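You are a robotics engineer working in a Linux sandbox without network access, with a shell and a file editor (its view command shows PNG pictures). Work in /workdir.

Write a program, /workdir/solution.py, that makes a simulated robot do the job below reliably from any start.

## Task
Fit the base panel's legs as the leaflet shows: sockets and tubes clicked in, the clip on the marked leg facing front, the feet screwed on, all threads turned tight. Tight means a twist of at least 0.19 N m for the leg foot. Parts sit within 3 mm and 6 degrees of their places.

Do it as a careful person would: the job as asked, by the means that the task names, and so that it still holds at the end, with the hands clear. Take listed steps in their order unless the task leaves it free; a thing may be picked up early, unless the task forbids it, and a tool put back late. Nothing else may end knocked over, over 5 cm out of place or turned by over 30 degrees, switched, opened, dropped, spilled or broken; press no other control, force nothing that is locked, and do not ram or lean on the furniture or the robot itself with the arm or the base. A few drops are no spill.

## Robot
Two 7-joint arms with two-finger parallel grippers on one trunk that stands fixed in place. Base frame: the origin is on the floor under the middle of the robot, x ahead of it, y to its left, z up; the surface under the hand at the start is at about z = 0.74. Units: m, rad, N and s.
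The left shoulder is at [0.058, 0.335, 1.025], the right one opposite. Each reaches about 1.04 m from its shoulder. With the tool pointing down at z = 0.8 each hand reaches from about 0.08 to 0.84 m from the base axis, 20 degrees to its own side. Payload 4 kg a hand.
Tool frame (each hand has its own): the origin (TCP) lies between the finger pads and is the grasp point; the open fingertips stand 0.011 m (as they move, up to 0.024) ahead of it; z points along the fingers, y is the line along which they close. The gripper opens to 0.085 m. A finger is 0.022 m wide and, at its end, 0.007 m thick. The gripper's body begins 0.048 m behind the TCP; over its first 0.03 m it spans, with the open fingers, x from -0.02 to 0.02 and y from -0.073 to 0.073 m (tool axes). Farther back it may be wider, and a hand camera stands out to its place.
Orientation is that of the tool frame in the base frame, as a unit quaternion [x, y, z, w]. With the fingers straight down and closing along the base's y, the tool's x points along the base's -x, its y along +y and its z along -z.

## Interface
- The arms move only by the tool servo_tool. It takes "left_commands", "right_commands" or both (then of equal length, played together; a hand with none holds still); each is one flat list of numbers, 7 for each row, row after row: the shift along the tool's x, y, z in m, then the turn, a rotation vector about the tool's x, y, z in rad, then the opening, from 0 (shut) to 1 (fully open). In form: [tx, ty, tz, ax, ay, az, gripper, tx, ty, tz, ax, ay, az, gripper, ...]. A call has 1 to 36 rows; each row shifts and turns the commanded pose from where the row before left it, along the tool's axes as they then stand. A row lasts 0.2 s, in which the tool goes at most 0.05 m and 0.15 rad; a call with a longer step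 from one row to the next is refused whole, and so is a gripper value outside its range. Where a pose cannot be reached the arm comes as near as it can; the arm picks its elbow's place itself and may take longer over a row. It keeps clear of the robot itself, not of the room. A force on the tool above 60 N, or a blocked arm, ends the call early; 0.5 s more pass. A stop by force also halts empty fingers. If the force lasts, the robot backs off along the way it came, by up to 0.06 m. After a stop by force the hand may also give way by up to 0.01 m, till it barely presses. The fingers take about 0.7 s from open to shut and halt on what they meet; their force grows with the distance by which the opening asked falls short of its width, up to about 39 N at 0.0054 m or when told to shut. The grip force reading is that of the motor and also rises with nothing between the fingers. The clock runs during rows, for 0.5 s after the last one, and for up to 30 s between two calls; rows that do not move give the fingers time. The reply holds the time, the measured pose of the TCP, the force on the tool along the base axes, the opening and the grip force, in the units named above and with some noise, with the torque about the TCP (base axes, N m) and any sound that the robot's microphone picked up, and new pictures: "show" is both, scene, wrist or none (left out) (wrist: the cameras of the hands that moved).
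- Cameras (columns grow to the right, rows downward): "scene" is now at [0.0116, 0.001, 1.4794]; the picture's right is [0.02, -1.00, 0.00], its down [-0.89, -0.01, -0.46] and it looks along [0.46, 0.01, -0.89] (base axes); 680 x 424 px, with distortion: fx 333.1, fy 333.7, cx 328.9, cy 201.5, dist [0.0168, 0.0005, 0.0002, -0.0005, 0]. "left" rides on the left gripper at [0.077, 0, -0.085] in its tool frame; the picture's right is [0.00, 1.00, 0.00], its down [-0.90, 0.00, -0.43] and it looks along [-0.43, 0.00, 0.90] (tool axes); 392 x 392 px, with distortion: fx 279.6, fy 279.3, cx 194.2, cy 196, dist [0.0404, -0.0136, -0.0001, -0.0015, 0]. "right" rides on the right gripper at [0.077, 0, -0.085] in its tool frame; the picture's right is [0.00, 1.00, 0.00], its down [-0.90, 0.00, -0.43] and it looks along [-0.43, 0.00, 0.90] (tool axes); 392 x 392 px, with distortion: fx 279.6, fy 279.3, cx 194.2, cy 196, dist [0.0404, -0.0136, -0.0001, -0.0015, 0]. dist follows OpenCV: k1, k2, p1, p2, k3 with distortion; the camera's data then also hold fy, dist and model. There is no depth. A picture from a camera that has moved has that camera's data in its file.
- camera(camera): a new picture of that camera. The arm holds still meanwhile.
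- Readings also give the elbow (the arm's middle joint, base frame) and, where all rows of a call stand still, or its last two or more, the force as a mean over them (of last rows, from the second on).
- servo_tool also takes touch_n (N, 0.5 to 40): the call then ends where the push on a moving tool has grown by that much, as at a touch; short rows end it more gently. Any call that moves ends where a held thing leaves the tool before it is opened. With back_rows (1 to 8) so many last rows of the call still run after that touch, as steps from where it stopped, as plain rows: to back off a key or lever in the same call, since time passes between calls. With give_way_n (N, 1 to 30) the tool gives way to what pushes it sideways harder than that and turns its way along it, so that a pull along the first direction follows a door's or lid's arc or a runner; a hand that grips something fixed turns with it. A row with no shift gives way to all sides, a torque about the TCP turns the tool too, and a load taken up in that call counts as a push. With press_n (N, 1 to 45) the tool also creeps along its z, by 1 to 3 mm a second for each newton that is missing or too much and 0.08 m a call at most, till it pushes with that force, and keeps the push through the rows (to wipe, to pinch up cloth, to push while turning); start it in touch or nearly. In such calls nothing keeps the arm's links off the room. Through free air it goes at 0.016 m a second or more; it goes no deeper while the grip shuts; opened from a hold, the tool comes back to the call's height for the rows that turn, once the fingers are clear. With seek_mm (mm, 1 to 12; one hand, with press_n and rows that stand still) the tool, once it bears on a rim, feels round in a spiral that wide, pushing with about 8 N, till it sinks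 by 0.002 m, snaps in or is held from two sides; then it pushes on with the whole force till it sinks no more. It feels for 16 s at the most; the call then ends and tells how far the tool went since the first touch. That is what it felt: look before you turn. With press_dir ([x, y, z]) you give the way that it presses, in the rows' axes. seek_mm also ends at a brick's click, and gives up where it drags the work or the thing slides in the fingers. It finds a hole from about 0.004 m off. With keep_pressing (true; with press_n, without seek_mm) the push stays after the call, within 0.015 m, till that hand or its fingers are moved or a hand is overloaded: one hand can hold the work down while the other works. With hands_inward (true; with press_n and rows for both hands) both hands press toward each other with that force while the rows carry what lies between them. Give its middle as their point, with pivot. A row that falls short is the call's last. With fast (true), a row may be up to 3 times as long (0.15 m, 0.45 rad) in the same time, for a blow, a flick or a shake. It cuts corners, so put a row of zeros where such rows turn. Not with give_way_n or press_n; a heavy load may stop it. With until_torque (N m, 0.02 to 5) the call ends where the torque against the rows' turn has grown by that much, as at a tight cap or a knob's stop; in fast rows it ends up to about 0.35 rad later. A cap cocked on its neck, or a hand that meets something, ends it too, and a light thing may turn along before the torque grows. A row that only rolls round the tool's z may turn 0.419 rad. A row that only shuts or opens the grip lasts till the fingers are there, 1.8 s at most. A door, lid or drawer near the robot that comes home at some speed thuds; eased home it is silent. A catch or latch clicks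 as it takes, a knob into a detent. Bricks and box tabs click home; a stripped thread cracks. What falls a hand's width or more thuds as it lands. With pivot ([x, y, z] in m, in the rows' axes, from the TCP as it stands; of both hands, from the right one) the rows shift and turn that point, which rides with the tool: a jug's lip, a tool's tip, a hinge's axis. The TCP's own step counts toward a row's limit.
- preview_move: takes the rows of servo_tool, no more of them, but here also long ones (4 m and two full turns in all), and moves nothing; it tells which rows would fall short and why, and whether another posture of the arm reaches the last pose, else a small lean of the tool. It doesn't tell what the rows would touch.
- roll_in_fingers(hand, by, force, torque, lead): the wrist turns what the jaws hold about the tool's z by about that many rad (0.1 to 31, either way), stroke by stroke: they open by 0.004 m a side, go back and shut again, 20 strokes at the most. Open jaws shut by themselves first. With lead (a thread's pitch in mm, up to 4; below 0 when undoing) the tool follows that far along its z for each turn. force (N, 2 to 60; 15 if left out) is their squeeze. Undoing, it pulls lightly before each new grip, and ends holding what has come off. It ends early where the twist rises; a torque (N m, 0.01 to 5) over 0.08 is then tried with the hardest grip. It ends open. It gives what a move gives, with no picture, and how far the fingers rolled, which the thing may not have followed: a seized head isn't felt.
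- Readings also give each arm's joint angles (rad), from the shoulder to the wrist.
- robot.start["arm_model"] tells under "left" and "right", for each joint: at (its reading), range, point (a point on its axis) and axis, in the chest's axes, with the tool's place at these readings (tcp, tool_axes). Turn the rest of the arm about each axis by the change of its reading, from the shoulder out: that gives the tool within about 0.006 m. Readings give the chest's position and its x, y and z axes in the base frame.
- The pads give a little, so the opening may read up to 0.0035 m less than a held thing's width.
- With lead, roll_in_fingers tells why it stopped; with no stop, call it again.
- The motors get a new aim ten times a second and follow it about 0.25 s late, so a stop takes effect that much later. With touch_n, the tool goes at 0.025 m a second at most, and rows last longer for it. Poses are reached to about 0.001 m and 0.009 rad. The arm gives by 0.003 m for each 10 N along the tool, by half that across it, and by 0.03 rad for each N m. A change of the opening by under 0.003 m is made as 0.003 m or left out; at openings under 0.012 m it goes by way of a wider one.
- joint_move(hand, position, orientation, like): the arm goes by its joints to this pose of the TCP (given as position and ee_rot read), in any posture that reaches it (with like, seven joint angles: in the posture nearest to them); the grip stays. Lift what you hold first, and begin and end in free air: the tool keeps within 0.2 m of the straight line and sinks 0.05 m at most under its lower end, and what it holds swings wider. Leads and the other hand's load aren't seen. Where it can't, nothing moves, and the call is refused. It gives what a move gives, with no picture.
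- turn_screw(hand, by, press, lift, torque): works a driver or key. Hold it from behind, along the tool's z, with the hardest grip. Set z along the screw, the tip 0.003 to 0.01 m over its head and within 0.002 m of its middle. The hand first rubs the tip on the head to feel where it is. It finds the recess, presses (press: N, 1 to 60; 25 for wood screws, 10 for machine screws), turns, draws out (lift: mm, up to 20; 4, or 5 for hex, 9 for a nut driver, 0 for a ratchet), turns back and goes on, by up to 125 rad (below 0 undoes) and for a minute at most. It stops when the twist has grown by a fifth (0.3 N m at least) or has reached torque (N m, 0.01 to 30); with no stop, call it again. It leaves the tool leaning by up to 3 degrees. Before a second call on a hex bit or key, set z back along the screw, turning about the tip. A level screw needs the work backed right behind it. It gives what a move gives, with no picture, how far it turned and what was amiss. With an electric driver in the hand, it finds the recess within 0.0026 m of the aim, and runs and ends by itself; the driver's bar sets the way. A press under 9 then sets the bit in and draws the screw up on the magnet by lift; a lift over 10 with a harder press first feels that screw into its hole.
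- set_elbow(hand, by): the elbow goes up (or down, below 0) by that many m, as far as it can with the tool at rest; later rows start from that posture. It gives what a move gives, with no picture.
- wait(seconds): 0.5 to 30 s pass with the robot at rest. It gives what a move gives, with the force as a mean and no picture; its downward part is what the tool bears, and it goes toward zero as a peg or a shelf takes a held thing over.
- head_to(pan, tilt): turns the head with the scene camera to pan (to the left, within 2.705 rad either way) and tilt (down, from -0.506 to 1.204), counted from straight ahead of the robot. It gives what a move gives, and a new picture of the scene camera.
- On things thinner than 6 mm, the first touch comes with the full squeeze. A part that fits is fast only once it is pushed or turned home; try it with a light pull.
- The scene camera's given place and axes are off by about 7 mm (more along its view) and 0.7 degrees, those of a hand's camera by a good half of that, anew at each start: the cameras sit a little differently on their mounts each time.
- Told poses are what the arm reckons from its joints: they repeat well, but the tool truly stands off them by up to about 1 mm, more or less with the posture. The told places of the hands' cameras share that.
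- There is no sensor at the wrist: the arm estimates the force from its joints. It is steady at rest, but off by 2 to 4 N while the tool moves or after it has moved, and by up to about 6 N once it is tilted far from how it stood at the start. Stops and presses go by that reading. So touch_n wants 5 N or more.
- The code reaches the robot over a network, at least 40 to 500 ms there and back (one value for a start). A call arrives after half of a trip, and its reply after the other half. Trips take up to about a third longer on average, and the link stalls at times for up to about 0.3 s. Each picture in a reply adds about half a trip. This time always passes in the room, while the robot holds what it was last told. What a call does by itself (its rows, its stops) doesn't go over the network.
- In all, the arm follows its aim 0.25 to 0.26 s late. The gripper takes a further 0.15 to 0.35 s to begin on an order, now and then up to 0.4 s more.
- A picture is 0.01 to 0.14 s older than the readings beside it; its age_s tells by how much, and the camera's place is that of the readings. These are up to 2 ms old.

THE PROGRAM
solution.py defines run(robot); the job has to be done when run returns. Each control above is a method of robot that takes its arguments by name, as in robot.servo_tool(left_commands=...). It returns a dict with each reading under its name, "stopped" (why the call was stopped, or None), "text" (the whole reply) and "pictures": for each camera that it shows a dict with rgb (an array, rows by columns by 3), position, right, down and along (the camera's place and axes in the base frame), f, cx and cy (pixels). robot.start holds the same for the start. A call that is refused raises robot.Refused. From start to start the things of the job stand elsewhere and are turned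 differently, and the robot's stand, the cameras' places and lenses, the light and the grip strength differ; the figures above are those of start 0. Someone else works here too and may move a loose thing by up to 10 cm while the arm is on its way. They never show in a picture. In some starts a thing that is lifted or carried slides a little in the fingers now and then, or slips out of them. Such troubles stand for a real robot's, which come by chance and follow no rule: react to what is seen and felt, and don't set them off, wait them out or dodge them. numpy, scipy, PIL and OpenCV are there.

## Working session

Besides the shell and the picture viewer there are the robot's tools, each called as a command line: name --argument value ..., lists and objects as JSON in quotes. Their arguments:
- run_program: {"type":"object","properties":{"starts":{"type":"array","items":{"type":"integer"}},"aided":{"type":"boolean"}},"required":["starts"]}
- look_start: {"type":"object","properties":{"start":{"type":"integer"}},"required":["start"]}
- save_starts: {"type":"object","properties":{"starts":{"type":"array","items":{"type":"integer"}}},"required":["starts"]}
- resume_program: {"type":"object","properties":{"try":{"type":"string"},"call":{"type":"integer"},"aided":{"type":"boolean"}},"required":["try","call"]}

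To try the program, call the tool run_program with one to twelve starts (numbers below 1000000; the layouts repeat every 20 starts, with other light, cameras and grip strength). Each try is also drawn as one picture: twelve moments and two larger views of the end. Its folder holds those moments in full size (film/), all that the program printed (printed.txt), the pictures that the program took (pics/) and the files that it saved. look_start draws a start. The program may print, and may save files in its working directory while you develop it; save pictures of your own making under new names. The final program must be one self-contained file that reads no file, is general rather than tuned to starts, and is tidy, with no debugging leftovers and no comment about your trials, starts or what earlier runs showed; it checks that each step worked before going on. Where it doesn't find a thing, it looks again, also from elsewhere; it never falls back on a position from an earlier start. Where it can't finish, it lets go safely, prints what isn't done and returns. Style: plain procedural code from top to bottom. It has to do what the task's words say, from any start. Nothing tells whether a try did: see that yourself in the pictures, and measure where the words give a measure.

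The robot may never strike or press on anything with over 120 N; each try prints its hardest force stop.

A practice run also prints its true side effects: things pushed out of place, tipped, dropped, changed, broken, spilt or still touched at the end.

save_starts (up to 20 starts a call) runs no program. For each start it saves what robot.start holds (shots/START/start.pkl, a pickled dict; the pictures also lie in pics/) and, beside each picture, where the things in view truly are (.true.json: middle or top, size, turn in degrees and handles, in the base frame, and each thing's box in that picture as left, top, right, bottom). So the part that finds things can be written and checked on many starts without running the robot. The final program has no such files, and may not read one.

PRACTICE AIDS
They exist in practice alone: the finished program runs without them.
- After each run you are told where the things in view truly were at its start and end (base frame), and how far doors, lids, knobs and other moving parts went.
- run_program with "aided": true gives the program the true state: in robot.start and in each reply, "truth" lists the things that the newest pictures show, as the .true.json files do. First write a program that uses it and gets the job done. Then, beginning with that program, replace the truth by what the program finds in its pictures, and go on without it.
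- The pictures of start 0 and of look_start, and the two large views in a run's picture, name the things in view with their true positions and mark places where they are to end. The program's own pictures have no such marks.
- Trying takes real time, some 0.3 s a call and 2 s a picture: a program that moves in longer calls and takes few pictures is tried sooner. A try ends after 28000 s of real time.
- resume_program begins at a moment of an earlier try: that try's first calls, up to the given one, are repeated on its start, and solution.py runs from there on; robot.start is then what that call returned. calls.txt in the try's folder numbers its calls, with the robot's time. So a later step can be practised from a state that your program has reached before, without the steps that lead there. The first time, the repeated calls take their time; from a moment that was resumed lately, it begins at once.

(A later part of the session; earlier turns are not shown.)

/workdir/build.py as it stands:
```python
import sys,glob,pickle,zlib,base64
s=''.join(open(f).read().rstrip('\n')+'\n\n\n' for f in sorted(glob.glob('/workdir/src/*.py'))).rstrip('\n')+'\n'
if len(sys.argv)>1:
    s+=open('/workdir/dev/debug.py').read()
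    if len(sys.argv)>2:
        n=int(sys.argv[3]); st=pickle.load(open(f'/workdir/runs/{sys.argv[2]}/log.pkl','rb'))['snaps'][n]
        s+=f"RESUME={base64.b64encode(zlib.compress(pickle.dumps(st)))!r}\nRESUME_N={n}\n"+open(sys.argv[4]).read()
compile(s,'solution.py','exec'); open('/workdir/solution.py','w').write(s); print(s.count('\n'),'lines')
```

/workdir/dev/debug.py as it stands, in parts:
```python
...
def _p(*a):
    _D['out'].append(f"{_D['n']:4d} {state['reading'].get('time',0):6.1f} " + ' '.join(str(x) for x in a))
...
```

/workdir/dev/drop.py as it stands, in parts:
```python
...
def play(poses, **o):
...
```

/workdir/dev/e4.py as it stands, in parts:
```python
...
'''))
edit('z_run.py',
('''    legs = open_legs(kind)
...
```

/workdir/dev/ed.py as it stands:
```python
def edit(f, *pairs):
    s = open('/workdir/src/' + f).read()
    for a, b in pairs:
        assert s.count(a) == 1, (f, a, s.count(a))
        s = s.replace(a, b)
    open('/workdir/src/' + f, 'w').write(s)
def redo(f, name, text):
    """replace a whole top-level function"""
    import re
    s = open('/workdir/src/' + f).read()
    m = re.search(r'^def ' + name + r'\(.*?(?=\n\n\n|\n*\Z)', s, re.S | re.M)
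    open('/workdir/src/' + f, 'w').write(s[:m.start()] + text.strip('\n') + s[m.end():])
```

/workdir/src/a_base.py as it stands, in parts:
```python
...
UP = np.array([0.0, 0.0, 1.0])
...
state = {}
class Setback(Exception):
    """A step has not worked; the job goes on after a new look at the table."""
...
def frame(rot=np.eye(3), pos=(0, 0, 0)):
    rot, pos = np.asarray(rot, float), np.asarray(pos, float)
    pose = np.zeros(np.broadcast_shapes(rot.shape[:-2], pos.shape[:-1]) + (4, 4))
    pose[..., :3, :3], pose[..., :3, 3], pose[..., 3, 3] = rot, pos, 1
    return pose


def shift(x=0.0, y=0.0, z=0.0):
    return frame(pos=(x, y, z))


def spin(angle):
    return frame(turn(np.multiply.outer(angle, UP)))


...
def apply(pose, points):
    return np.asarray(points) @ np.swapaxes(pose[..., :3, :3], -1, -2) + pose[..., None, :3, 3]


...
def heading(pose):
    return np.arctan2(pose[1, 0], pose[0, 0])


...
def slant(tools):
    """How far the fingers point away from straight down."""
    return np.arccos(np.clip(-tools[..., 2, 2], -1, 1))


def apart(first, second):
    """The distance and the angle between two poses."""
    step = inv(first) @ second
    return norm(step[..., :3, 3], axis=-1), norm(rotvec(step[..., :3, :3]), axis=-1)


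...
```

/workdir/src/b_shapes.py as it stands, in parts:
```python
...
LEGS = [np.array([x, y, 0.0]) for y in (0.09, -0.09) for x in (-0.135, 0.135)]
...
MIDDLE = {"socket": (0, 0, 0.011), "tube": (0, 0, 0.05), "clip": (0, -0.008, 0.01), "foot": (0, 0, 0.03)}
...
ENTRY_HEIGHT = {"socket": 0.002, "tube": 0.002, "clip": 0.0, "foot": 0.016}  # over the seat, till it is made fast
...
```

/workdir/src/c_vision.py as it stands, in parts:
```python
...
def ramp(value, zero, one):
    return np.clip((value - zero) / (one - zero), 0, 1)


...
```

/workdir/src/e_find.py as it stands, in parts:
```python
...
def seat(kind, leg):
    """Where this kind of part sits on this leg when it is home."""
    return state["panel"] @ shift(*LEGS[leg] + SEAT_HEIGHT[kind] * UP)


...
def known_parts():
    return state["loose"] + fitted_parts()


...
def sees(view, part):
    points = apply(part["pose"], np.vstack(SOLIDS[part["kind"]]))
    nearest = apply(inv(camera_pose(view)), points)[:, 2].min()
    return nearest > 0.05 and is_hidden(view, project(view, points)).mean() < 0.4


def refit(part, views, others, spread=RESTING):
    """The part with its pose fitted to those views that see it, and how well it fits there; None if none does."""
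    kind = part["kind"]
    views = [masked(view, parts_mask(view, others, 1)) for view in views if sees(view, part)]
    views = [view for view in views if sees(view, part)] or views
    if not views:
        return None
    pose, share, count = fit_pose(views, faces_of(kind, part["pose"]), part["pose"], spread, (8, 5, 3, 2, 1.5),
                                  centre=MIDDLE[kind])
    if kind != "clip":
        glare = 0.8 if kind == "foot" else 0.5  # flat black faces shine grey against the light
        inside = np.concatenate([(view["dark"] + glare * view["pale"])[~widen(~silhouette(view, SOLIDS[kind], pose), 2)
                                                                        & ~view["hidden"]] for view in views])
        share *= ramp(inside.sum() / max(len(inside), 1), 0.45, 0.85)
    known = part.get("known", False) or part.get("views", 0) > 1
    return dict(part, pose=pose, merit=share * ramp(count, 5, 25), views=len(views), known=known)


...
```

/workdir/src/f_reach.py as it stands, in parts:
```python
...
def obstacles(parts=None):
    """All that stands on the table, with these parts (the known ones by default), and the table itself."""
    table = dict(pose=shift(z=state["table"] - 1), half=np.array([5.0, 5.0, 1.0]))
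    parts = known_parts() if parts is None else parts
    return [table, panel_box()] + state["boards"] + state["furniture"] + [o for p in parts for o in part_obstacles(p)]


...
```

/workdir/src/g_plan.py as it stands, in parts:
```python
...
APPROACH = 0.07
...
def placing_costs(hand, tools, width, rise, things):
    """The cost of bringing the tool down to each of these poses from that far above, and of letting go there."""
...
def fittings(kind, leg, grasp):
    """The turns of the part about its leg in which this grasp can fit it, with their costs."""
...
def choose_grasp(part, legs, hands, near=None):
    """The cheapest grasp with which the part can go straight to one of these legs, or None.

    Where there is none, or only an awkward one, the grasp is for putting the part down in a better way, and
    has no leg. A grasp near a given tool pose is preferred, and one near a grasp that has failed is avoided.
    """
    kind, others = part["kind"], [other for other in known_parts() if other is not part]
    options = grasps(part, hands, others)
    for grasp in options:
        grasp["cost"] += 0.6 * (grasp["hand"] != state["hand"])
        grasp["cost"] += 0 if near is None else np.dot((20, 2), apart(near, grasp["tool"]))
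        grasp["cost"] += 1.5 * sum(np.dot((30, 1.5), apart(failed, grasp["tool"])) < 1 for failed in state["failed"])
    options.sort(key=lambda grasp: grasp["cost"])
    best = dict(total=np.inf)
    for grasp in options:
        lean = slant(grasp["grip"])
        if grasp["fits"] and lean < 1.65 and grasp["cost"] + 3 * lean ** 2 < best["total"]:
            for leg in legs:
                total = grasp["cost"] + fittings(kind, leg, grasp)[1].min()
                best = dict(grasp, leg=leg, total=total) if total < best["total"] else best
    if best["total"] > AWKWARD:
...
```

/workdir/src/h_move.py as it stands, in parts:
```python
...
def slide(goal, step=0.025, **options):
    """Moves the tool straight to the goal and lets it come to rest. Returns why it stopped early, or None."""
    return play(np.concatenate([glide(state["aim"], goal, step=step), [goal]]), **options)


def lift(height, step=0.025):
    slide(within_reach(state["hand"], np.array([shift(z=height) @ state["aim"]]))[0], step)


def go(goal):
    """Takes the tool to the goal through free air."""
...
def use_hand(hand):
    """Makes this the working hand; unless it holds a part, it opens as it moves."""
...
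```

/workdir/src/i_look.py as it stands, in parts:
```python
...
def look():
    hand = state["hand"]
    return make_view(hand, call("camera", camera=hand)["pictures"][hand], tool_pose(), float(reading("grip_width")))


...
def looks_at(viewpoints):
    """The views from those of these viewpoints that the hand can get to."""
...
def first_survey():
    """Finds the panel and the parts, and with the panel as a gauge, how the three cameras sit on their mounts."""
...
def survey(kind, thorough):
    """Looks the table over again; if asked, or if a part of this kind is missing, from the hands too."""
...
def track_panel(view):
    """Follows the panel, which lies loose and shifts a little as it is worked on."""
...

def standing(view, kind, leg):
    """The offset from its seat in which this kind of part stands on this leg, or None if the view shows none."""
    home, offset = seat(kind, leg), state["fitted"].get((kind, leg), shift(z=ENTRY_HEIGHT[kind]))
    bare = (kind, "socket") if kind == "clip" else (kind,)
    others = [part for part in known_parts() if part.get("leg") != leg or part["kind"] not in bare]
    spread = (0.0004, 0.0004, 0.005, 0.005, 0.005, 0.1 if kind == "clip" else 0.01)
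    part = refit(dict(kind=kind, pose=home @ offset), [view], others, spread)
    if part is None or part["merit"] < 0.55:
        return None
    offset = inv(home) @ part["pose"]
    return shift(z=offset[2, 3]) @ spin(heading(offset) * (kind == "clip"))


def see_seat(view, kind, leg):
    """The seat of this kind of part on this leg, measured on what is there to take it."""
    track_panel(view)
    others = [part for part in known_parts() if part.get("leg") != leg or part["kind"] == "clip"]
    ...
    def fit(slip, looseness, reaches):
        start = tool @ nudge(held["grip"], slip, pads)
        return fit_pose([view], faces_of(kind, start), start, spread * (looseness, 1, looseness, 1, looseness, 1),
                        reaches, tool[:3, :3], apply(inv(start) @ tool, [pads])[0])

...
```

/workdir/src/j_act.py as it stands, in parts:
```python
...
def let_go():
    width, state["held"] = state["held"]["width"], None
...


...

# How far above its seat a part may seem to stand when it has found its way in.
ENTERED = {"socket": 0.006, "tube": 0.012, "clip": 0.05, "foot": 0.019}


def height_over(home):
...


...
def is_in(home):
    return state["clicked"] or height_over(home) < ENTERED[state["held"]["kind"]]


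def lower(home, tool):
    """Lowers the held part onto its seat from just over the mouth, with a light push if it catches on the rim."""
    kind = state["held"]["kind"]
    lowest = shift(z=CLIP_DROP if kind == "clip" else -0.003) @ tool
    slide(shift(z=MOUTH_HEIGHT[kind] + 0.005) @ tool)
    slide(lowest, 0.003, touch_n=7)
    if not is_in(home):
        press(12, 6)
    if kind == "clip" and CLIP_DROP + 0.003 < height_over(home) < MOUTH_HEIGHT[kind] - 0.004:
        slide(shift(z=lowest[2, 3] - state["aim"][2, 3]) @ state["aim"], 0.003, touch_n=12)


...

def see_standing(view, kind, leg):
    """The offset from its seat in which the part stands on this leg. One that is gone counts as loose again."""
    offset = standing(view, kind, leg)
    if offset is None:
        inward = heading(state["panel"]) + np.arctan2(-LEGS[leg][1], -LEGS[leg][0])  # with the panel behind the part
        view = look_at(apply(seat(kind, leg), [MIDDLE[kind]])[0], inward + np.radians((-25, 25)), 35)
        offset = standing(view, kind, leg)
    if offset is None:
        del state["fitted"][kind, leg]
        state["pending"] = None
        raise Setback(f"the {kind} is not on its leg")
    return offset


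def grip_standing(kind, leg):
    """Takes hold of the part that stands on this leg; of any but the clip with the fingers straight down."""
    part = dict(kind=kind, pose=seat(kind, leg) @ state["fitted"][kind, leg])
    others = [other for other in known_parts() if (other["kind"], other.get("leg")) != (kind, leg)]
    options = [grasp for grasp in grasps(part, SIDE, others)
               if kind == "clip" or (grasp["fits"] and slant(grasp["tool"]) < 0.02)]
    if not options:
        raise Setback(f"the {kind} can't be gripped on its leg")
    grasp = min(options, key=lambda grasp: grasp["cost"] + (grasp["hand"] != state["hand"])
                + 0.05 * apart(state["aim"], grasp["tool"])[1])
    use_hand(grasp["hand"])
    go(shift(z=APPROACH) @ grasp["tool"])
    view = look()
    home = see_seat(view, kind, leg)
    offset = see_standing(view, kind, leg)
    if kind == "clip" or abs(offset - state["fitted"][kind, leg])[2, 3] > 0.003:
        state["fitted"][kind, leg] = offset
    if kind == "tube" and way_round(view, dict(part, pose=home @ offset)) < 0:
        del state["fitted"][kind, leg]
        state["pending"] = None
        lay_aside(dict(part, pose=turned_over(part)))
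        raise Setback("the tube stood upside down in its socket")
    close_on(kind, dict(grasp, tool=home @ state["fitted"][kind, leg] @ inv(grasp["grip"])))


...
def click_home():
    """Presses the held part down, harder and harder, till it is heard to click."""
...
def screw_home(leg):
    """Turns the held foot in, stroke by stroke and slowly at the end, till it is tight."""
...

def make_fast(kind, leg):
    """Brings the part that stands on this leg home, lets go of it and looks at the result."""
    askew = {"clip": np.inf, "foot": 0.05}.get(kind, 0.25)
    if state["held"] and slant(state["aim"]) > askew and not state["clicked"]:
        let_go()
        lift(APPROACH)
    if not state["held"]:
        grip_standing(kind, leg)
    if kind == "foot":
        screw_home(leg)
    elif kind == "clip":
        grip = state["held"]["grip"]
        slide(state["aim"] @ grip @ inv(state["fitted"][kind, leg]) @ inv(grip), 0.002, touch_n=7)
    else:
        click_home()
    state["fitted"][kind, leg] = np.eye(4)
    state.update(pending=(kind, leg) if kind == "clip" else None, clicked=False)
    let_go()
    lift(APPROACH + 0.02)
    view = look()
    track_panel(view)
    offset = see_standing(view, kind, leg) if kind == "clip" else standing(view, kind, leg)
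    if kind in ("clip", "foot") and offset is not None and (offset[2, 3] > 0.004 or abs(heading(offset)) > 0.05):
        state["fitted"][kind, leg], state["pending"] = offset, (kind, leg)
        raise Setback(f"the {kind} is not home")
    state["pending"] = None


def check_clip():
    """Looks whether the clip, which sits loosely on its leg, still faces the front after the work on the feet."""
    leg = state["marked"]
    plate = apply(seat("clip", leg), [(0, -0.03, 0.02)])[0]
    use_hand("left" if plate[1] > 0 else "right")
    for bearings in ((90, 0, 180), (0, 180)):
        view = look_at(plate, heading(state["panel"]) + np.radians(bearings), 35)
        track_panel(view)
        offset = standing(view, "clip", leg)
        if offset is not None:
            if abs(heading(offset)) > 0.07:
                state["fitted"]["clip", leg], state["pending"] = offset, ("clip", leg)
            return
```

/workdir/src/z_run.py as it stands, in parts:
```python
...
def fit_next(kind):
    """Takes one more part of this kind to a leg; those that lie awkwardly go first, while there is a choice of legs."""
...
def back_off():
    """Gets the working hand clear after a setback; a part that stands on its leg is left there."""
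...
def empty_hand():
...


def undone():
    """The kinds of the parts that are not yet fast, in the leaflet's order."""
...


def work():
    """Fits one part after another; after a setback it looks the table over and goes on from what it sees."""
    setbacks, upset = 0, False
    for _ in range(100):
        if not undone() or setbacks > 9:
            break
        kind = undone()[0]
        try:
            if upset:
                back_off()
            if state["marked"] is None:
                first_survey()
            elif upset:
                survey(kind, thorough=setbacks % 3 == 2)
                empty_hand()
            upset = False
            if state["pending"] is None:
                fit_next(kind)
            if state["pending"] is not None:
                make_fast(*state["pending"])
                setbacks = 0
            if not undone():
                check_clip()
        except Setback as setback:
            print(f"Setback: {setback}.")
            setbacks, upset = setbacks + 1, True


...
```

View /workdir/v/lost.png

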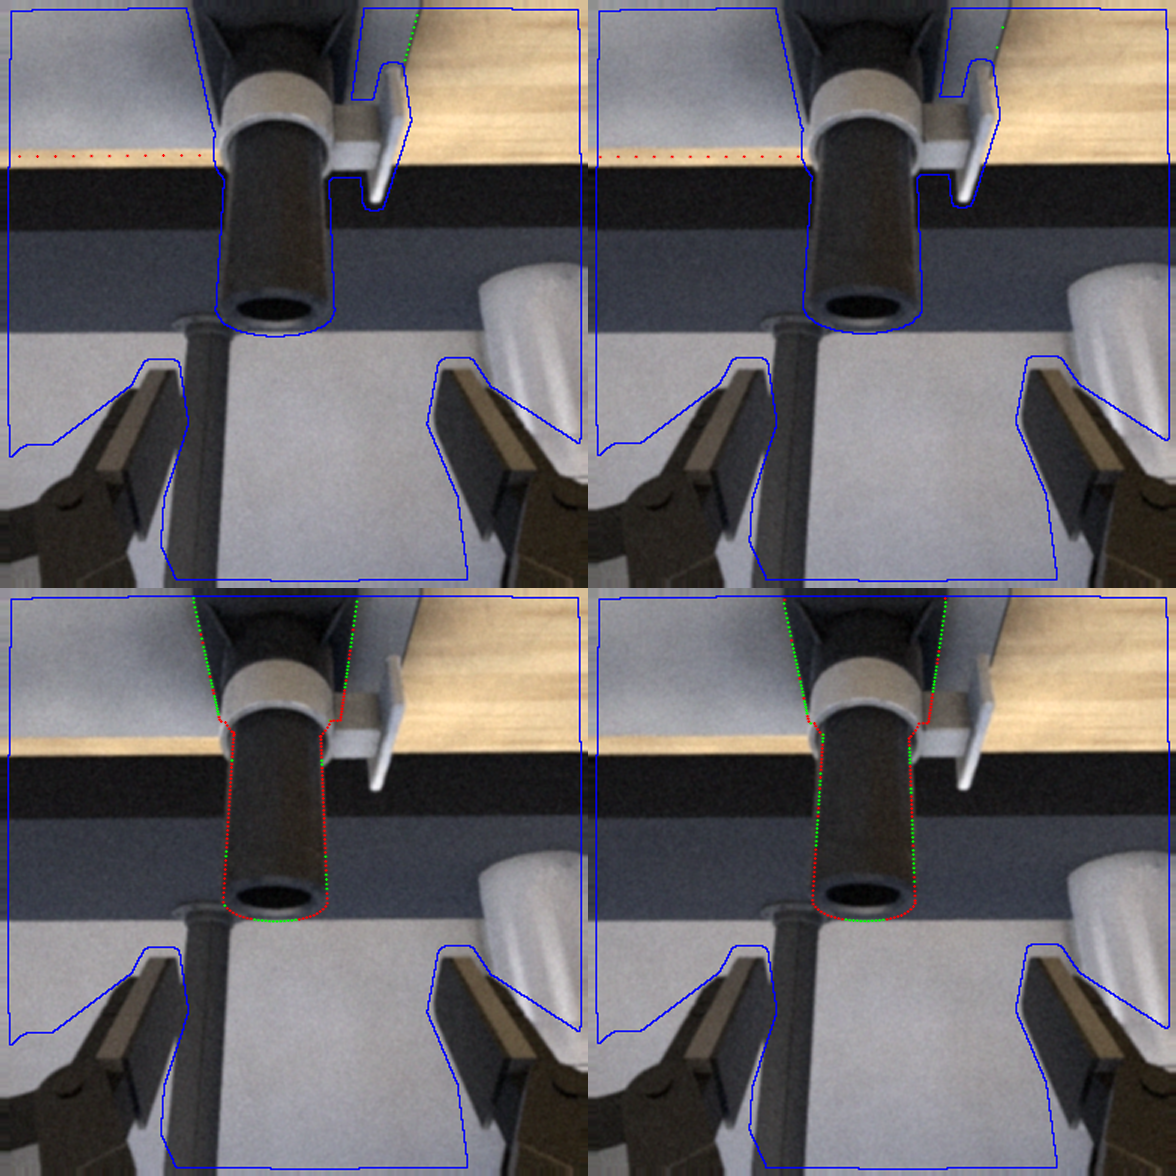

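```bash
cd /workdir/dev && cat ed.py && cat > e30.py <<'EOF'
from ed import *
edit('e_find',('''    return dict(part, pose=pose, merit=share * ramp(count, 5, 25), views=len(views), known=known)''',
'''    return dict(part, pose=pose, merit=share * ramp(count, 5, 25), edges=count, views=len(views), known=known)'''))
redo('i_look','standing','''def standing(view, kind, leg):
    """The offset from its seat in which this kind of part stands on this leg, or None if the view shows none.

    The clip may face any way, and only a fit of more than its ring tells which.
    """
    home, offset = seat(kind, leg), state["fitted"].get((kind, leg), shift(z=ENTRY_HEIGHT[kind]))
    bare, turns, fewest = ((kind, "socket"), range(0, 360, 15), 30) if kind == "clip" else ((kind,), [0], 0)
    others = [part for part in known_parts() if part.get("leg") != leg or part["kind"] not in bare]
    spread = (0.0004, 0.0004, 0.005, 0.005, 0.005, 0.1 if kind == "clip" else 0.01)
    fits = [refit(dict(kind=kind, pose=pose), [view], others, spread) for pose in home @ offset @ spin(np.radians(turns))]
    fits = [fit for fit in fits if fit is not None and fit["merit"] > 0.55 and fit["edges"] > fewest]
    if not fits:
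        return None
    offset = inv(home) @ max(fits, key=lambda fit: fit["merit"] * fit["edges"])["pose"]
    return shift(z=offset[2, 3]) @ spin(heading(offset) * (kind == "clip"))
''')
redo('j_act','see_standing','''def see_standing(kind, leg, view=None):
    """The offset from its seat in which the part stands on this leg, in this view or else in views from its sides.

    A part that is gone counts as loose again.
    """
    offset = None if view is None else standing(view, kind, leg)
    for way in (-LEGS[leg] * (1, 0, 0), -LEGS[leg] * (0, 1, 0), LEGS[leg] * (1, 0, 0)):  # first with the panel behind it
        middle, bearing = apply(seat(kind, leg), [MIDDLE[kind]])[0], heading(state["panel"]) + np.arctan2(way[1], way[0])
        for view in looks_at([(middle, bearing, 35)] if offset is None else []):
            track_panel(view)
            offset = standing(view, kind, leg)
    if offset is None:
        del state["fitted"][kind, leg]
        state["pending"] = None
        raise Setback(f"the {kind} is not on its leg")
    return offset
''')
edit('j_act',('offset = see_standing(view, kind, leg)\n    if kind == "clip" or','offset = see_standing(kind, leg, view)\n    if kind == "clip" or'))
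redo('j_act','check_clip','')
redo('j_act','make_fast','''def turn_clip(leg):
    """Turns the held clip about its leg toward the front and takes it down, as far as the hand is free to go."""
    held, offset = state["held"], state["fitted"]["clip", leg]
    shares = np.linspace(0, 1, 3 + int(abs(heading(offset)) / 0.05 + abs(offset[2, 3]) / 0.002))
    steps = frame(pos=-np.outer(shares * offset[2, 3], UP)) @ spin(-shares * heading(offset))
    tools = state["aim"] @ held["grip"] @ steps @ inv(held["grip"])
    things = obstacles([part for part in known_parts() if part.get("leg") != leg])[2:]
    free = np.isfinite(placing_costs(state["hand"], tools, held["width"], APPROACH, things))
    play(tools[np.logical_and.accumulate(free)], touch_n=7)


def check_clip(tolerance):
    """Looks whether the clip, which sits loosely on its leg, is down on its socket and faces the front."""
    leg = state["marked"]
    state["pending"] = ("clip", leg)
    use_hand("left" if seat("clip", leg)[1, 3] > 0 else "right")
    offset = state["fitted"]["clip", leg] = see_standing("clip", leg)
    if offset[2, 3] > 0.004 or abs(heading(offset)) > tolerance:
        raise Setback("the clip is not home")
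    state["pending"] = None


def check_foot(view, leg):
    offset = standing(view, "foot", leg)
    if offset is not None and offset[2, 3] > 0.004:
        state["fitted"]["foot", leg], state["pending"] = offset, ("foot", leg)
        raise Setback("the foot is not home")


def make_fast(kind, leg):
    """Brings the part that stands on this leg home, lets go of it and looks at the result."""
    askew = {"clip": np.inf, "foot": 0.05}.get(kind, 0.25)
    if state["held"] and slant(state["aim"]) > askew and not state["clicked"]:
        let_go()
        lift(APPROACH)
    if not state["held"]:
        grip_standing(kind, leg)
    if kind == "foot":
        screw_home(leg)
    elif kind == "clip":
        turn_clip(leg)
    else:
        click_home()
    state["fitted"][kind, leg] = np.eye(4)
    state.update(pending=(kind, leg) if kind == "clip" else None, clicked=False)
    let_go()
    lift(APPROACH + 0.02)
    if kind == "clip":
        check_clip(0.045)
        return
    view = look()
    track_panel(view)
    if kind == "foot":
        check_foot(view, leg)
''')
edit('z_run',('''            if not undone():
                check_clip()''','''            if kind == "foot" and not undone():
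                check_clip(0.07)'''))
EOF
python e30.py; cd ..; sed -n '/^def undone/,/^def run/p' src/z_run.py; tail -30 src/j_act.py
```

```text
def edit(f, *pairs):
    s = open('/workdir/src/' + f).read()
    for a, b in pairs:
        assert s.count(a) == 1, (f, a, s.count(a))
        s = s.replace(a, b)
    open('/workdir/src/' + f, 'w').write(s)
def redo(f, name, text):
    """replace a whole top-level function"""
    import re
    s = open('/workdir/src/' + f).read()
    m = re.search(r'^def ' + name + r'\(.*?(?=\n\n\n|\n*\Z)', s, re.S | re.M)
    open('/workdir/src/' + f, 'w').write(s[:m.start()] + text.strip('\n') + s[m.end():])
def undone():
    """The kinds of the parts that are not yet fast, in the leaflet's order."""
    return [kind for kind in COUNT for _ in range(unfitted(kind) + (kind in (state["pending"] or ())))]


def work():
    """Fits one part after another; after a setback it looks the table over and goes on from what it sees."""
    setbacks, upset = 0, False
    for _ in range(100):
        if not undone() or setbacks > 9:
            break
        kind = undone()[0]
        try:
            if upset:
                back_off()
            if state["marked"] is None:
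                first_survey()
            elif upset:
                survey(kind, thorough=setbacks % 3 == 2)
                empty_hand()
            upset = False
            if state["pending"] is None:
                fit_next(kind)
            if state["pending"] is not None:
                make_fast(*state["pending"])
                setbacks = 0
            if not undone():
                check_clip()
        except Setback as setback:
            print(f"Setback: {setback}.")
            setbacks, upset = setbacks + 1, True


def run(robot):
        grip = state["held"]["grip"]
        slide(state["aim"] @ grip @ inv(state["fitted"][kind, leg]) @ inv(grip), 0.002, touch_n=7)
    else:
        click_home()
    state["fitted"][kind, leg] = np.eye(4)
    state.update(pending=(kind, leg) if kind == "clip" else None, clicked=False)
    let_go()
    lift(APPROACH + 0.02)
    view = look()
    track_panel(view)
    offset = see_standing(view, kind, leg) if kind == "clip" else standing(view, kind, leg)
    if kind in ("clip", "foot") and offset is not None and (offset[2, 3] > 0.004 or abs(heading(offset)) > 0.05):
        state["fitted"][kind, leg], state["pending"] = offset, (kind, leg)
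        raise Setback(f"the {kind} is not home")
    state["pending"] = None


def check_clip():
    """Looks whether the clip, which sits loosely on its leg, still faces the front after the work on the feet."""
    leg = state["marked"]
    plate = apply(seat("clip", leg), [(0, -0.03, 0.02)])[0]
    use_hand("left" if plate[1] > 0 else "right")
    for bearings in ((90, 0, 180), (0, 180)):
        view = look_at(plate, heading(state["panel"]) + np.radians(bearings), 35)
        track_panel(view)
        offset = standing(view, "clip", leg)
        if offset is not None:
            if abs(heading(offset)) > 0.07:
                state["fitted"]["clip", leg], state["pending"] = offset, ("clip", leg)
            returnTraceback (most recent call last):
  File "/workdir/dev/e30.py", line 2, in <module>
    edit('e_find',('''    return dict(part, pose=pose, merit=share * ramp(count, 5, 25), views=len(views), known=known)''',
    ~~~~^^^^^^^^^^^^^^^^^^^^^^^^^^^^^^^^^^^^^^^^^^^^^^^^^^^^^^^^^^^^^^^^^^^^^^^^^^^^^^^^^^^^^^^^^^^^^^^^^^^^^^^^^^^^^^^^^^^
    '''    return dict(part, pose=pose, merit=share * ramp(count, 5, 25), edges=count, views=len(views), known=known)'''))
    ^^^^^^^^^^^^^^^^^^^^^^^^^^^^^^^^^^^^^^^^^^^^^^^^^^^^^^^^^^^^^^^^^^^^^^^^^^^^^^^^^^^^^^^^^^^^^^^^^^^^^^^^^^^^^^^^^^^^^^
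  File "/workdir/dev/ed.py", line 2, in edit
    s = open('/workdir/src/' + f).read()
        ~~~~^^^^^^^^^^^^^^^^^^^^^
FileNotFoundError: [Errno 2] No such file or directory: '/workdir/src/e_find'
```

```bash
cd /workdir/dev && sed -i "s/('e_find',/('e_find.py',/; s/('i_look',/('i_look.py',/; s/('j_act',/('j_act.py',/; s/('z_run',/('z_run.py',/" e30.py && python - <<'EOF'
s=open('e30.py').read()
s=s[:s.index("edit('z_run.py'")]
s+='''redo('z_run.py','work',\'\'\'def work():
    """Fits one part after another; after a setback it looks the table over and goes on from what it sees.

    The work on the feet may turn the clip, so that is looked at once more at the end.
    """
    setbacks, upset = 0, False
    for _ in range(100):
        kind = (undone() or ["clip"])[0]
        try:
            if upset:
                back_off()
            if state["marked"] is None:
                first_survey()
            elif upset:
                survey(kind, thorough=setbacks % 3 == 2)
                empty_hand()
            upset = False
            if not undone():
                check_clip(0.07)
                return
            if state["pending"] is None:
                fit_next(kind)
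            if state["pending"] is not None:
                make_fast(*state["pending"])
                setbacks = 0
        except Setback as setback:
            print(f"Setback: {setback}.")
            setbacks, upset = setbacks + 1, True
            if setbacks > 9:
                return
\'\'\')
'''
open('e30.py','w').write(s)
EOF
python e30.py; cd ..; python - <<'EOF'
s=open('src/j_act.py').read().rstrip('\n')+'\n'; open('src/j_act.py','w').write(s)
EOF
tail -60 src/j_act.py | head -20; python build.py; python dev/lint.py; cat > dev/r_end.py <<'EOF'
def resumed():
    work()
    for step in (back_off, empty_hand, park):
        with suppress(Setback):
            step()
    print(undone())
EOF
python build.py d 029_start69 622 dev/r_end.py
```

```text
            roll_tool(before - wrist_roll() - 0.3, 0.1)
            raise Setback("the foot has jammed in its thread")
        idle.append(reading("moment")[2])
    raise Setback("the foot has not come tight")


def turn_clip(leg):
    """Turns the held clip about its leg toward the front and takes it down, as far as the hand is free to go."""
    held, offset = state["held"], state["fitted"]["clip", leg]
    shares = np.linspace(0, 1, 3 + int(abs(heading(offset)) / 0.05 + abs(offset[2, 3]) / 0.002))
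    steps = frame(pos=-np.outer(shares * offset[2, 3], UP)) @ spin(-shares * heading(offset))
    tools = state["aim"] @ held["grip"] @ steps @ inv(held["grip"])
    things = obstacles([part for part in known_parts() if part.get("leg") != leg])[2:]
    free = np.isfinite(placing_costs(state["hand"], tools, held["width"], APPROACH, things))
    play(tools[np.logical_and.accumulate(free)], touch_n=7)


def check_clip(tolerance):
    """Looks whether the clip, which sits loosely on its leg, is down on its socket and faces the front."""
    leg = state["marked"]
2003 lines
['    fits = [refit(dict(kind=kind, pose=pose), [view], others, spread) for pose in home @ offset @ spin(np.radians(turns))]', '    for way in (-LEGS[leg] * (1, 0, 0), -LEGS[leg] * (0, 1, 0), LEGS[leg] * (1, 0, 0)):  # first with the panel behind it', '        middle, bearing = apply(seat(kind, leg), [MIDDLE[kind]])[0], heading(state["panel"]) + np.arctan2(way[1], way[0])']
unused ['run']
2118 lines
```

resume_program --try "029_start69" --call 622 --aided true

```text
start 69: the program ran to its end; ended at 1677 s after 56 calls; force stops 0; side effects: none; picture: runs/033_start69/film.png
truly, at the start (base frame, m): unit base panel middle [0.365, 0.027, 0.749], turned -95.0 degrees; leg clip middle [0.361, 0.462, 0.751], turned -117.0 degrees; leg socket middle [0.261, 0.374, 0.761], turned -97.0 degrees; leg tube middle [0.51, 0.282, 0.756], turned -161.0 degrees; leg foot middle [0.498, -0.399, 0.764], turned 116.0 degrees; leg socket middle [0.25, 0.29, 0.761], turned -97.0 degrees; leg tube middle [0.485, -0.224, 0.79], turned -124.0 degrees; leg foot middle [0.377, -0.426, 0.764], turned 110.0 degrees; leg socket middle [0.345, 0.364, 0.761], turned -97.0 degrees; leg tube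 middle [0.467, 0.359, 0.756], turned -10.0 degrees; leg foot middle [0.374, -0.226, 0.767], turned -90.0 degrees; leg socket middle [0.334, 0.279, 0.761], turned -97.0 degrees; leg tube middle [0.52, -0.285, 0.79], turned -105.0 degrees; leg foot middle [0.656, -0.255, 0.764], turned -29.0 degrees; foot board middle [0.332, -0.268, 0.752], turned -90.0 degrees; socket board middle [0.298, 0.327, 0.746], turned -97.0 degrees
truly, at the end (base frame, m): unit base panel middle [0.375, 0.019, 0.749], turned -99.0 degrees; leg clip middle [0.299, 0.169, 0.797], turned -100.0 degrees; leg socket middle [0.265, -0.1, 0.767], turned 81.0 degrees; leg tube middle [0.486, 0.138, 0.813], turned 36.0 degrees; leg foot middle [0.308, 0.167, 0.865], turned -122.0 degrees; leg socket middle [0.308, 0.167, 0.767], turned 81.0 degrees; leg tube middle [0.442, -0.129, 0.813], turned 166.0 degrees; leg foot middle [0.486, 0.138, 0.865], turned 110.0 degrees; leg socket middle [0.486, 0.138, 0.767], turned -99.0 degrees; leg tube middle [0.308, 0.167, 0.813], turned 115.0 degrees; leg foot middle [0.265, -0.1, 0.865], turned -53.0 degrees; leg socket middle [0.442, -0.129, 0.767], turned -99.0 degrees; leg tube middle [0.265, -0.1, 0.813], turned -2.0 degrees; leg foot middle [0.442, -0.129, 0.865], turned -122.0 degrees; socket board middle [0.298, 0.327, 0.746], turned -97.0 degrees
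Setback: the clip is not home.
Setback: the clip is not home.
[]
fitted 13 t 1676.9 calls 678
```

```bash
cd /workdir && cat runs/033_start69/trace.txt | cut -c1-220 | head -70
```

```text
 623 1521.9 go calls 1 q [-2.18  -0.312 -1.824  1.593 -0.302  1.473  2.292] model [0.51 0.21 1.43 1.63]
 626 1533.5 panel d [1.8 2.4] 0.4 err [0.4 1.3] -0.2
 626 1533.5 standing clip 2 left z -0.1 yaw 40.4 true z 0.797 yaw 40.0
 626 1533.5 back_off
 627 1535.3 survey
 630 1545.7 surveyed clip [] true []
 630 1545.7 make_fast
 630 1545.7 grip_standing
 632 1553.1 go calls 1 q [-1.178 -0.524 -1.827  2.318 -0.368  0.604  2.182] model [0.31 0.81 0.84 0.75]
 633 1553.1 panel d [-1.1 -0.6] -0.2 err [-0.6  0.7] -0.4
 633 1553.1 seat 2 [ 0.2 -0.1] [0.3078 0.1675 0.7867]
 633 1553.1 standing clip 2 left None true z 0.797 yaw 40.0
 635 1562.8 go calls 2 q [-1.819 -0.88  -1.281  2.255 -0.939  1.485 -0.447] model [ 0.33  0.13  0.72 -1.98]
 636 1562.8 panel d [0.8 1. ] 0.2 err [0.2 1.7] -0.2
 636 1562.8 standing clip 2 left z -0.0 yaw 40.5 true z 0.797 yaw 40.0
 638 1572.6 go calls 2 q [-1.271 -0.433 -1.997  2.314 -0.161  0.565  1.951] model [0.31 0.81 0.84 0.75]
 642 1577.8    close_on/slide {'touch_n': 8} p [0.272  0.1462 0.8049] F [3.6 0.5 1.4] M [-0.23  0.7   0.09] w 0.0584 j7 2.077 []
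 643 1579.7 grip slant 18 lean 18 w 0.044 f 37.8 [0.3049 0.033  0.2289]
 644 1581.5    make_fast/turn_clip {'touch_n': 7} p [0.2677 0.1546 0.8051] F [3.4 0.3 1. ] M [-0.08  0.61 -0.1 ] w 0.044 j7 2.227 []
 650 1598.7 panel d [ 0.4 -0.3] -0.0 err [0.6 1.4] -0.2
 650 1598.7 standing clip 2 left z -1.2 yaw 28.0 true z 0.797 yaw 28.0
 650 1598.7 !! make_fast the clip is not home
 650 1598.7 back_off
 651 1600.5 survey
 654 1610.9 surveyed clip [] true []
 654 1610.9 make_fast
 654 1610.9 grip_standing
 657 1620.3 panel d [-1.  -1.6] -0.1 err [-0.3 -0.2] -0.3
 657 1620.3 seat 2 [-0.   0.1] [0.3077 0.1667 0.7867]
 657 1620.3 standing clip 2 right None true z 0.797 yaw 28.0
 659 1625.2 panel d [0.1 0.6] 0.1 err [-0.2  0.3] -0.2
 659 1625.2 standing clip 2 right z -0.5 yaw 27.9 true z 0.797 yaw 28.0
 664 1635.5    close_on/slide {'touch_n': 8} p [0.2677 0.1532 0.8044] F [-1.5 -0.7  0.2] M [-0.02 -0.18  0.25] w 0.058 j7 -1.503 []
 665 1637.4 grip slant 18 lean 18 w 0.044 f 37.6 [-0.1019  0.0047  0.2734]
 666 1640.4    make_fast/turn_clip {'touch_n': 7} p [0.2662 0.1737 0.8047] F [-3.1 -3.6  0.2] M [ 0.16 -0.44  0.01] w 0.044 j7 -1.824 []
 673 1662.2 panel d [0.6 0.9] 0.0 err [0.4 1.2] -0.2
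 673 1662.2 standing clip 2 left z 1.5 yaw -0.7 true z 0.797 yaw -1.0
 675 1664.9 panel d [0.1 0.1] -0.0 err [0.5 1.4] -0.2
 675 1664.9 standing clip 2 left z 1.2 yaw -0.1 true z 0.797 yaw -1.0
 675 1664.9 back_off
 678 1676.9 end [('clip', 2), ('foot', 0), ('foot', 1), ('foot', 2), ('foot', 3), ('socket', 0), ('socket', 1), ('socket', 2), ('socket', 3), ('tube', 0), ('tube', 1), ('tube', 2), ('tube', 3)] cpu 8
```

```bash
cd /workdir/dev && cat > e31.py <<'EOF'
from ed import *
edit('i_look.py',('''    fits = [refit(dict(kind=kind, pose=pose), [view], others, spread) for pose in home @ offset @ spin(np.radians(turns))]
''','''    starts = home @ offset @ spin(np.radians(turns))
    fits = [refit(dict(kind=kind, pose=start), [view], others, spread) for start in starts]
'''))
edit('j_act.py',('''    for way in (-LEGS[leg] * (1, 0, 0), -LEGS[leg] * (0, 1, 0), LEGS[leg] * (1, 0, 0)):  # first with the panel behind it
        middle, bearing = apply(seat(kind, leg), [MIDDLE[kind]])[0], heading(state["panel"]) + np.arctan2(way[1], way[0])
        for view in looks_at([(middle, bearing, 35)] if offset is None else []):
''','''    for x, y, _ in LEGS[leg] * [(-1, 0, 0), (0, -1, 0), (1, 0, 0)]:  # the first two have the panel behind the part
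        middle, bearing = apply(seat(kind, leg), [MIDDLE[kind]])[0], heading(state["panel"]) + np.arctan2(y, x)
        for view in looks_at([(middle, bearing, 35)] if offset is None else []):
'''),('''    grasp = min(options, key=lambda grasp: grasp["cost"] + (grasp["hand"] != state["hand"])
                + 0.05 * apart(state["aim"], grasp["tool"])[1])
''','''    for grasp in options:
        grasp["cost"] += (grasp["hand"] != state["hand"]) + 0.05 * apart(state["aim"], grasp["tool"])[1]
        grasp["cost"] += min(fittings(kind, leg, grasp)[1].min(), 8) if kind == "clip" else 0
    grasp = min(options, key=lambda grasp: grasp["cost"])
'''),('''    slide(lowest, 0.003, touch_n=7)
''','''    slide(lowest, 0.0015 if kind == "foot" else 0.003, touch_n=7)
'''))
EOF
python e31.py; cd ..; python build.py; python dev/lint.py; cat > dev/r_twist.py <<'EOF'
def resumed():
    leg=state['marked']
    with suppress(Setback): check_clip(0.01)
    for _ in range(2):
        state['pending']=('clip',leg)
        grip_standing('clip',leg)
        state['fitted']['clip',leg]=spin(np.radians(TW)); turn_clip(leg); let_go(); lift(0.09)
        with suppress(Setback): check_clip(0.01)
    state['fitted']['clip',leg]=np.eye(4); state['pending']=None
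    _p('=========== now the real thing')
    work()
    for step in (back_off, empty_hand, park):
        with suppress(Setback):
            step()
    print(undone())
TW=-80
EOF
python build.py d 029_start34 549 dev/r_twist.py
```

```text
2006 lines
[]
unused ['run']
2131 lines
```

resume_program --try "029_start34" --call 549 --aided true

```text
start 34: the program ran to its end; ended at 1685 s after 81 calls; force stops 0; side effects: none; picture: runs/034_start34/film.png
truly, at the start (base frame, m): unit base panel middle [0.406, -0.08, 0.749], turned -93.0 degrees; leg clip middle [0.606, 0.335, 0.751], turned 42.0 degrees; leg socket middle [0.337, 0.32, 0.761], turned -103.0 degrees; leg tube middle [0.642, 0.163, 0.756], turned -95.0 degrees; leg foot middle [0.305, -0.361, 0.767], turned -82.0 degrees; leg socket middle [0.317, 0.238, 0.761], turned -103.0 degrees; leg tube middle [0.566, -0.308, 0.79], turned -99.0 degrees; leg foot middle [0.297, -0.519, 0.759], turned -144.0 degrees; leg socket middle [0.419, 0.301, 0.761], turned -103.0 degrees; leg tube middle [0.585, 0.202, 0.79], turned -80.0 degrees; leg foot middle [0.513, -0.386, 0.764], turned -111.0 degrees; leg socket middle [0.4, 0.218, 0.761], turned -103.0 degrees; leg tube middle [0.499, -0.308, 0.79], turned -104.0 degrees; leg foot middle [0.52, -0.529, 0.764], turned 158.0 degrees; leaflet middle [0.726, -0.194, 0.873], turned -93.0 degrees; foot board middle [0.353, -0.397, 0.752], turned -82.0 degrees
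truly, at the end (base frame, m): unit base panel middle [0.396, -0.087, 0.749], turned -98.0 degrees; leg clip middle [0.315, 0.061, 0.797], turned -98.0 degrees; leg socket middle [0.325, 0.059, 0.767], turned -98.0 degrees; leg tube middle [0.503, 0.035, 0.813], turned 118.0 degrees; leg foot middle [0.289, -0.209, 0.865], turned 15.0 degrees; leg socket middle [0.467, -0.232, 0.767], turned -98.0 degrees; leg tube middle [0.289, -0.209, 0.813], turned 7.0 degrees; leg foot middle [0.503, 0.035, 0.865], turned -95.0 degrees; leg socket middle [0.503, 0.035, 0.767], turned -98.0 degrees; leg tube middle [0.467, -0.232, 0.813], turned 40.0 degrees; leg foot middle [0.325, 0.059, 0.865], turned 77.0 degrees; leg socket middle [0.289, -0.209, 0.767], turned -98.0 degrees; leg tube middle [0.325, 0.059, 0.813], turned 21.0 degrees; leg foot middle [0.467, -0.232, 0.865], turned -90.0 degrees; foot board middle [0.353, -0.397, 0.752], turned -82.0 degrees
Setback: the clip is not home.
Setback: the clip is not home.
[]
fitted 13 t 1684.5 calls 630
```

```bash
cd /workdir && cat runs/034_start34/trace.txt | grep -v "go calls\|panel d\|seat " | cut -c1-200 | head -70
```

```text
 551 1465.2 standing clip 2 left z 0.1 yaw 18.9 true z 0.797 yaw 19.0
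 551 1465.2 grip_standing
 554 1475.8 standing clip 2 left z -0.4 yaw 19.5 true z 0.797 yaw 19.0
 558 1482.2    close_on/slide {'touch_n': 8} p [0.2836 0.0506 0.8039] F [ 0.  -1.6  1.2] M [0.19 0.   0.17] w 0.0583 j7 0.719 []
 559 1484.2 grip slant 18 lean 18 w 0.0439 f 37.3 [0.1167 0.293  0.5621]
 560 1490.9    resumed/turn_clip {'touch_n': 7} p [0.3258 0.0166 0.8044] F [ 1.  -0.8  1.4] M [-0.04 -0.05 -0.15] w 0.0439 j7 0.182 []
 564 1501.0 standing clip 2 left None true z 0.797 yaw 100.0
 567 1511.5 standing clip 2 left z 1.2 yaw 99.6 true z 0.797 yaw 100.0
 567 1511.5 grip_standing
 569 1517.6 standing clip 2 left z -0.8 yaw 99.2 true z 0.797 yaw 100.0
 573 1524.3    close_on/slide {'touch_n': 8} p [0.3258 0.0171 0.8036] F [-0.2 -0.7  0.5] M [ 0.   -0.09  0.08] w 0.0583 j7 0.328 []
 574 1526.3 grip slant 18 lean 18 w 0.0439 f 37.9 [0.1424 0.071  0.506 ]
 575 1531.8    resumed/turn_clip {'touch_n': 7} p [0.3633 0.0414 0.8039] F [1.5 1.8 0.2] M [ 0.03  0.1  -0.23] w 0.0439 j7 -0.182 []
 579 1540.1 standing clip 2 left z 1.9 yaw 162.7 true z 0.797 yaw 163.0
 579 1540.1 =========== now the real thing
 581 1542.7 standing clip 2 left z 2.7 yaw 162.9 true z 0.797 yaw 163.0
 581 1542.7 back_off
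 582 1544.9 survey
 585 1557.4 surveyed clip [] true []
 585 1557.4 make_fast
 585 1557.4 grip_standing
 588 1565.7 standing clip 2 right None true z 0.797 yaw 163.0
 590 1570.8 standing clip 2 right z 0.3 yaw 163.1 true z 0.797 yaw 163.0
 595 1581.8    close_on/slide {'touch_n': 8} p [0.3626 0.0411 0.804 ] F [-0.4 -0.3  1.3] M [ 0.16 -0.19  0.1 ] w 0.0583 j7 1.529 []
 596 1583.5 grip slant 18 lean 18 w 0.0439 f 37.3 [ 0.2829 -0.5583  0.0225]
 597 1590.4    make_fast/turn_clip {'touch_n': 7} p [0.3109 0.0188 0.8055] F [ 2.  -0.3 -0.6] M [ 0.3  -0.07 -0.17] w 0.0439 j7 0.279 []
 604 1611.7 standing clip 2 left None true z 0.797 yaw 79.0
 607 1622.1 standing clip 2 left z 0.3 yaw 78.0 true z 0.797 yaw 79.0
 607 1622.1 !! make_fast the clip is not home
 607 1622.1 back_off
 608 1624.2 survey
 611 1632.2 surveyed clip [] true []
 611 1632.2 make_fast
 611 1632.2 grip_standing
 614 1640.7 standing clip 2 left z -0.8 yaw 77.9 true z 0.797 yaw 79.0
 618 1647.5    close_on/slide {'touch_n': 8} p [0.3099 0.0197 0.8033] F [ 0.  -1.5  1.5] M [-0.02  0.04  0.09] w 0.0583 j7 0.138 []
 619 1649.7 grip slant 18 lean 18 w 0.0439 f 38.0 [-0.0627  0.2719  0.2173]
 620 1656.4    make_fast/turn_clip {'touch_n': 7} p [0.2831 0.0652 0.8043] F [ 0.5 -6.2 -0.2] M [ 0.32 -0.13 -0.01] w 0.0439 j7 0.759 []
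 625 1669.8 standing clip 2 left z 2.3 yaw -1.2 true z 0.797 yaw 0.0
 627 1672.3 standing clip 2 left z 2.4 yaw -1.3 true z 0.797 yaw 0.0
 627 1672.3 back_off
 630 1684.5 end [('clip', 2), ('foot', 0), ('foot', 1), ('foot', 2), ('foot', 3), ('socket', 0), ('socket', 1), ('socket', 2), ('socket', 3), ('tube', 0), ('tube', 1), ('tube', 2), ('tube', 3)] cpu 9
```

```bash
cd /workdir/dev && cat > e32.py <<'EOF'
from ed import *
edit('j_act.py',('''# How far above its seat a part may seem to stand when it has found its way in.
ENTERED = {"socket": 0.006, "tube": 0.012, "clip": 0.05, "foot": 0.019}
''','''# Between which heights over its seat a part seems to stand when it has found its way in.
ENTERED = {"socket": (-0.01, 0.006), "tube": (-0.01, 0.012), "clip": (-0.01, 0.05), "foot": (0.005, 0.019)}
'''),('''    return state["clicked"] or height_over(home) < ENTERED[state["held"]["kind"]]
''','''    low, high = ENTERED[state["held"]["kind"]]
    return state["clicked"] or low < height_over(home) < high
'''),('if offset[2, 3] > 0.004 or abs(heading(offset)) > tolerance:','if offset[2, 3] > 0.005 or abs(heading(offset)) > tolerance:'))
EOF
python e32.py; cd ..; python build.py; python dev/lint.py; python build.py d
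```

```text
2007 lines
[]
unused ['run']
2114 lines
```

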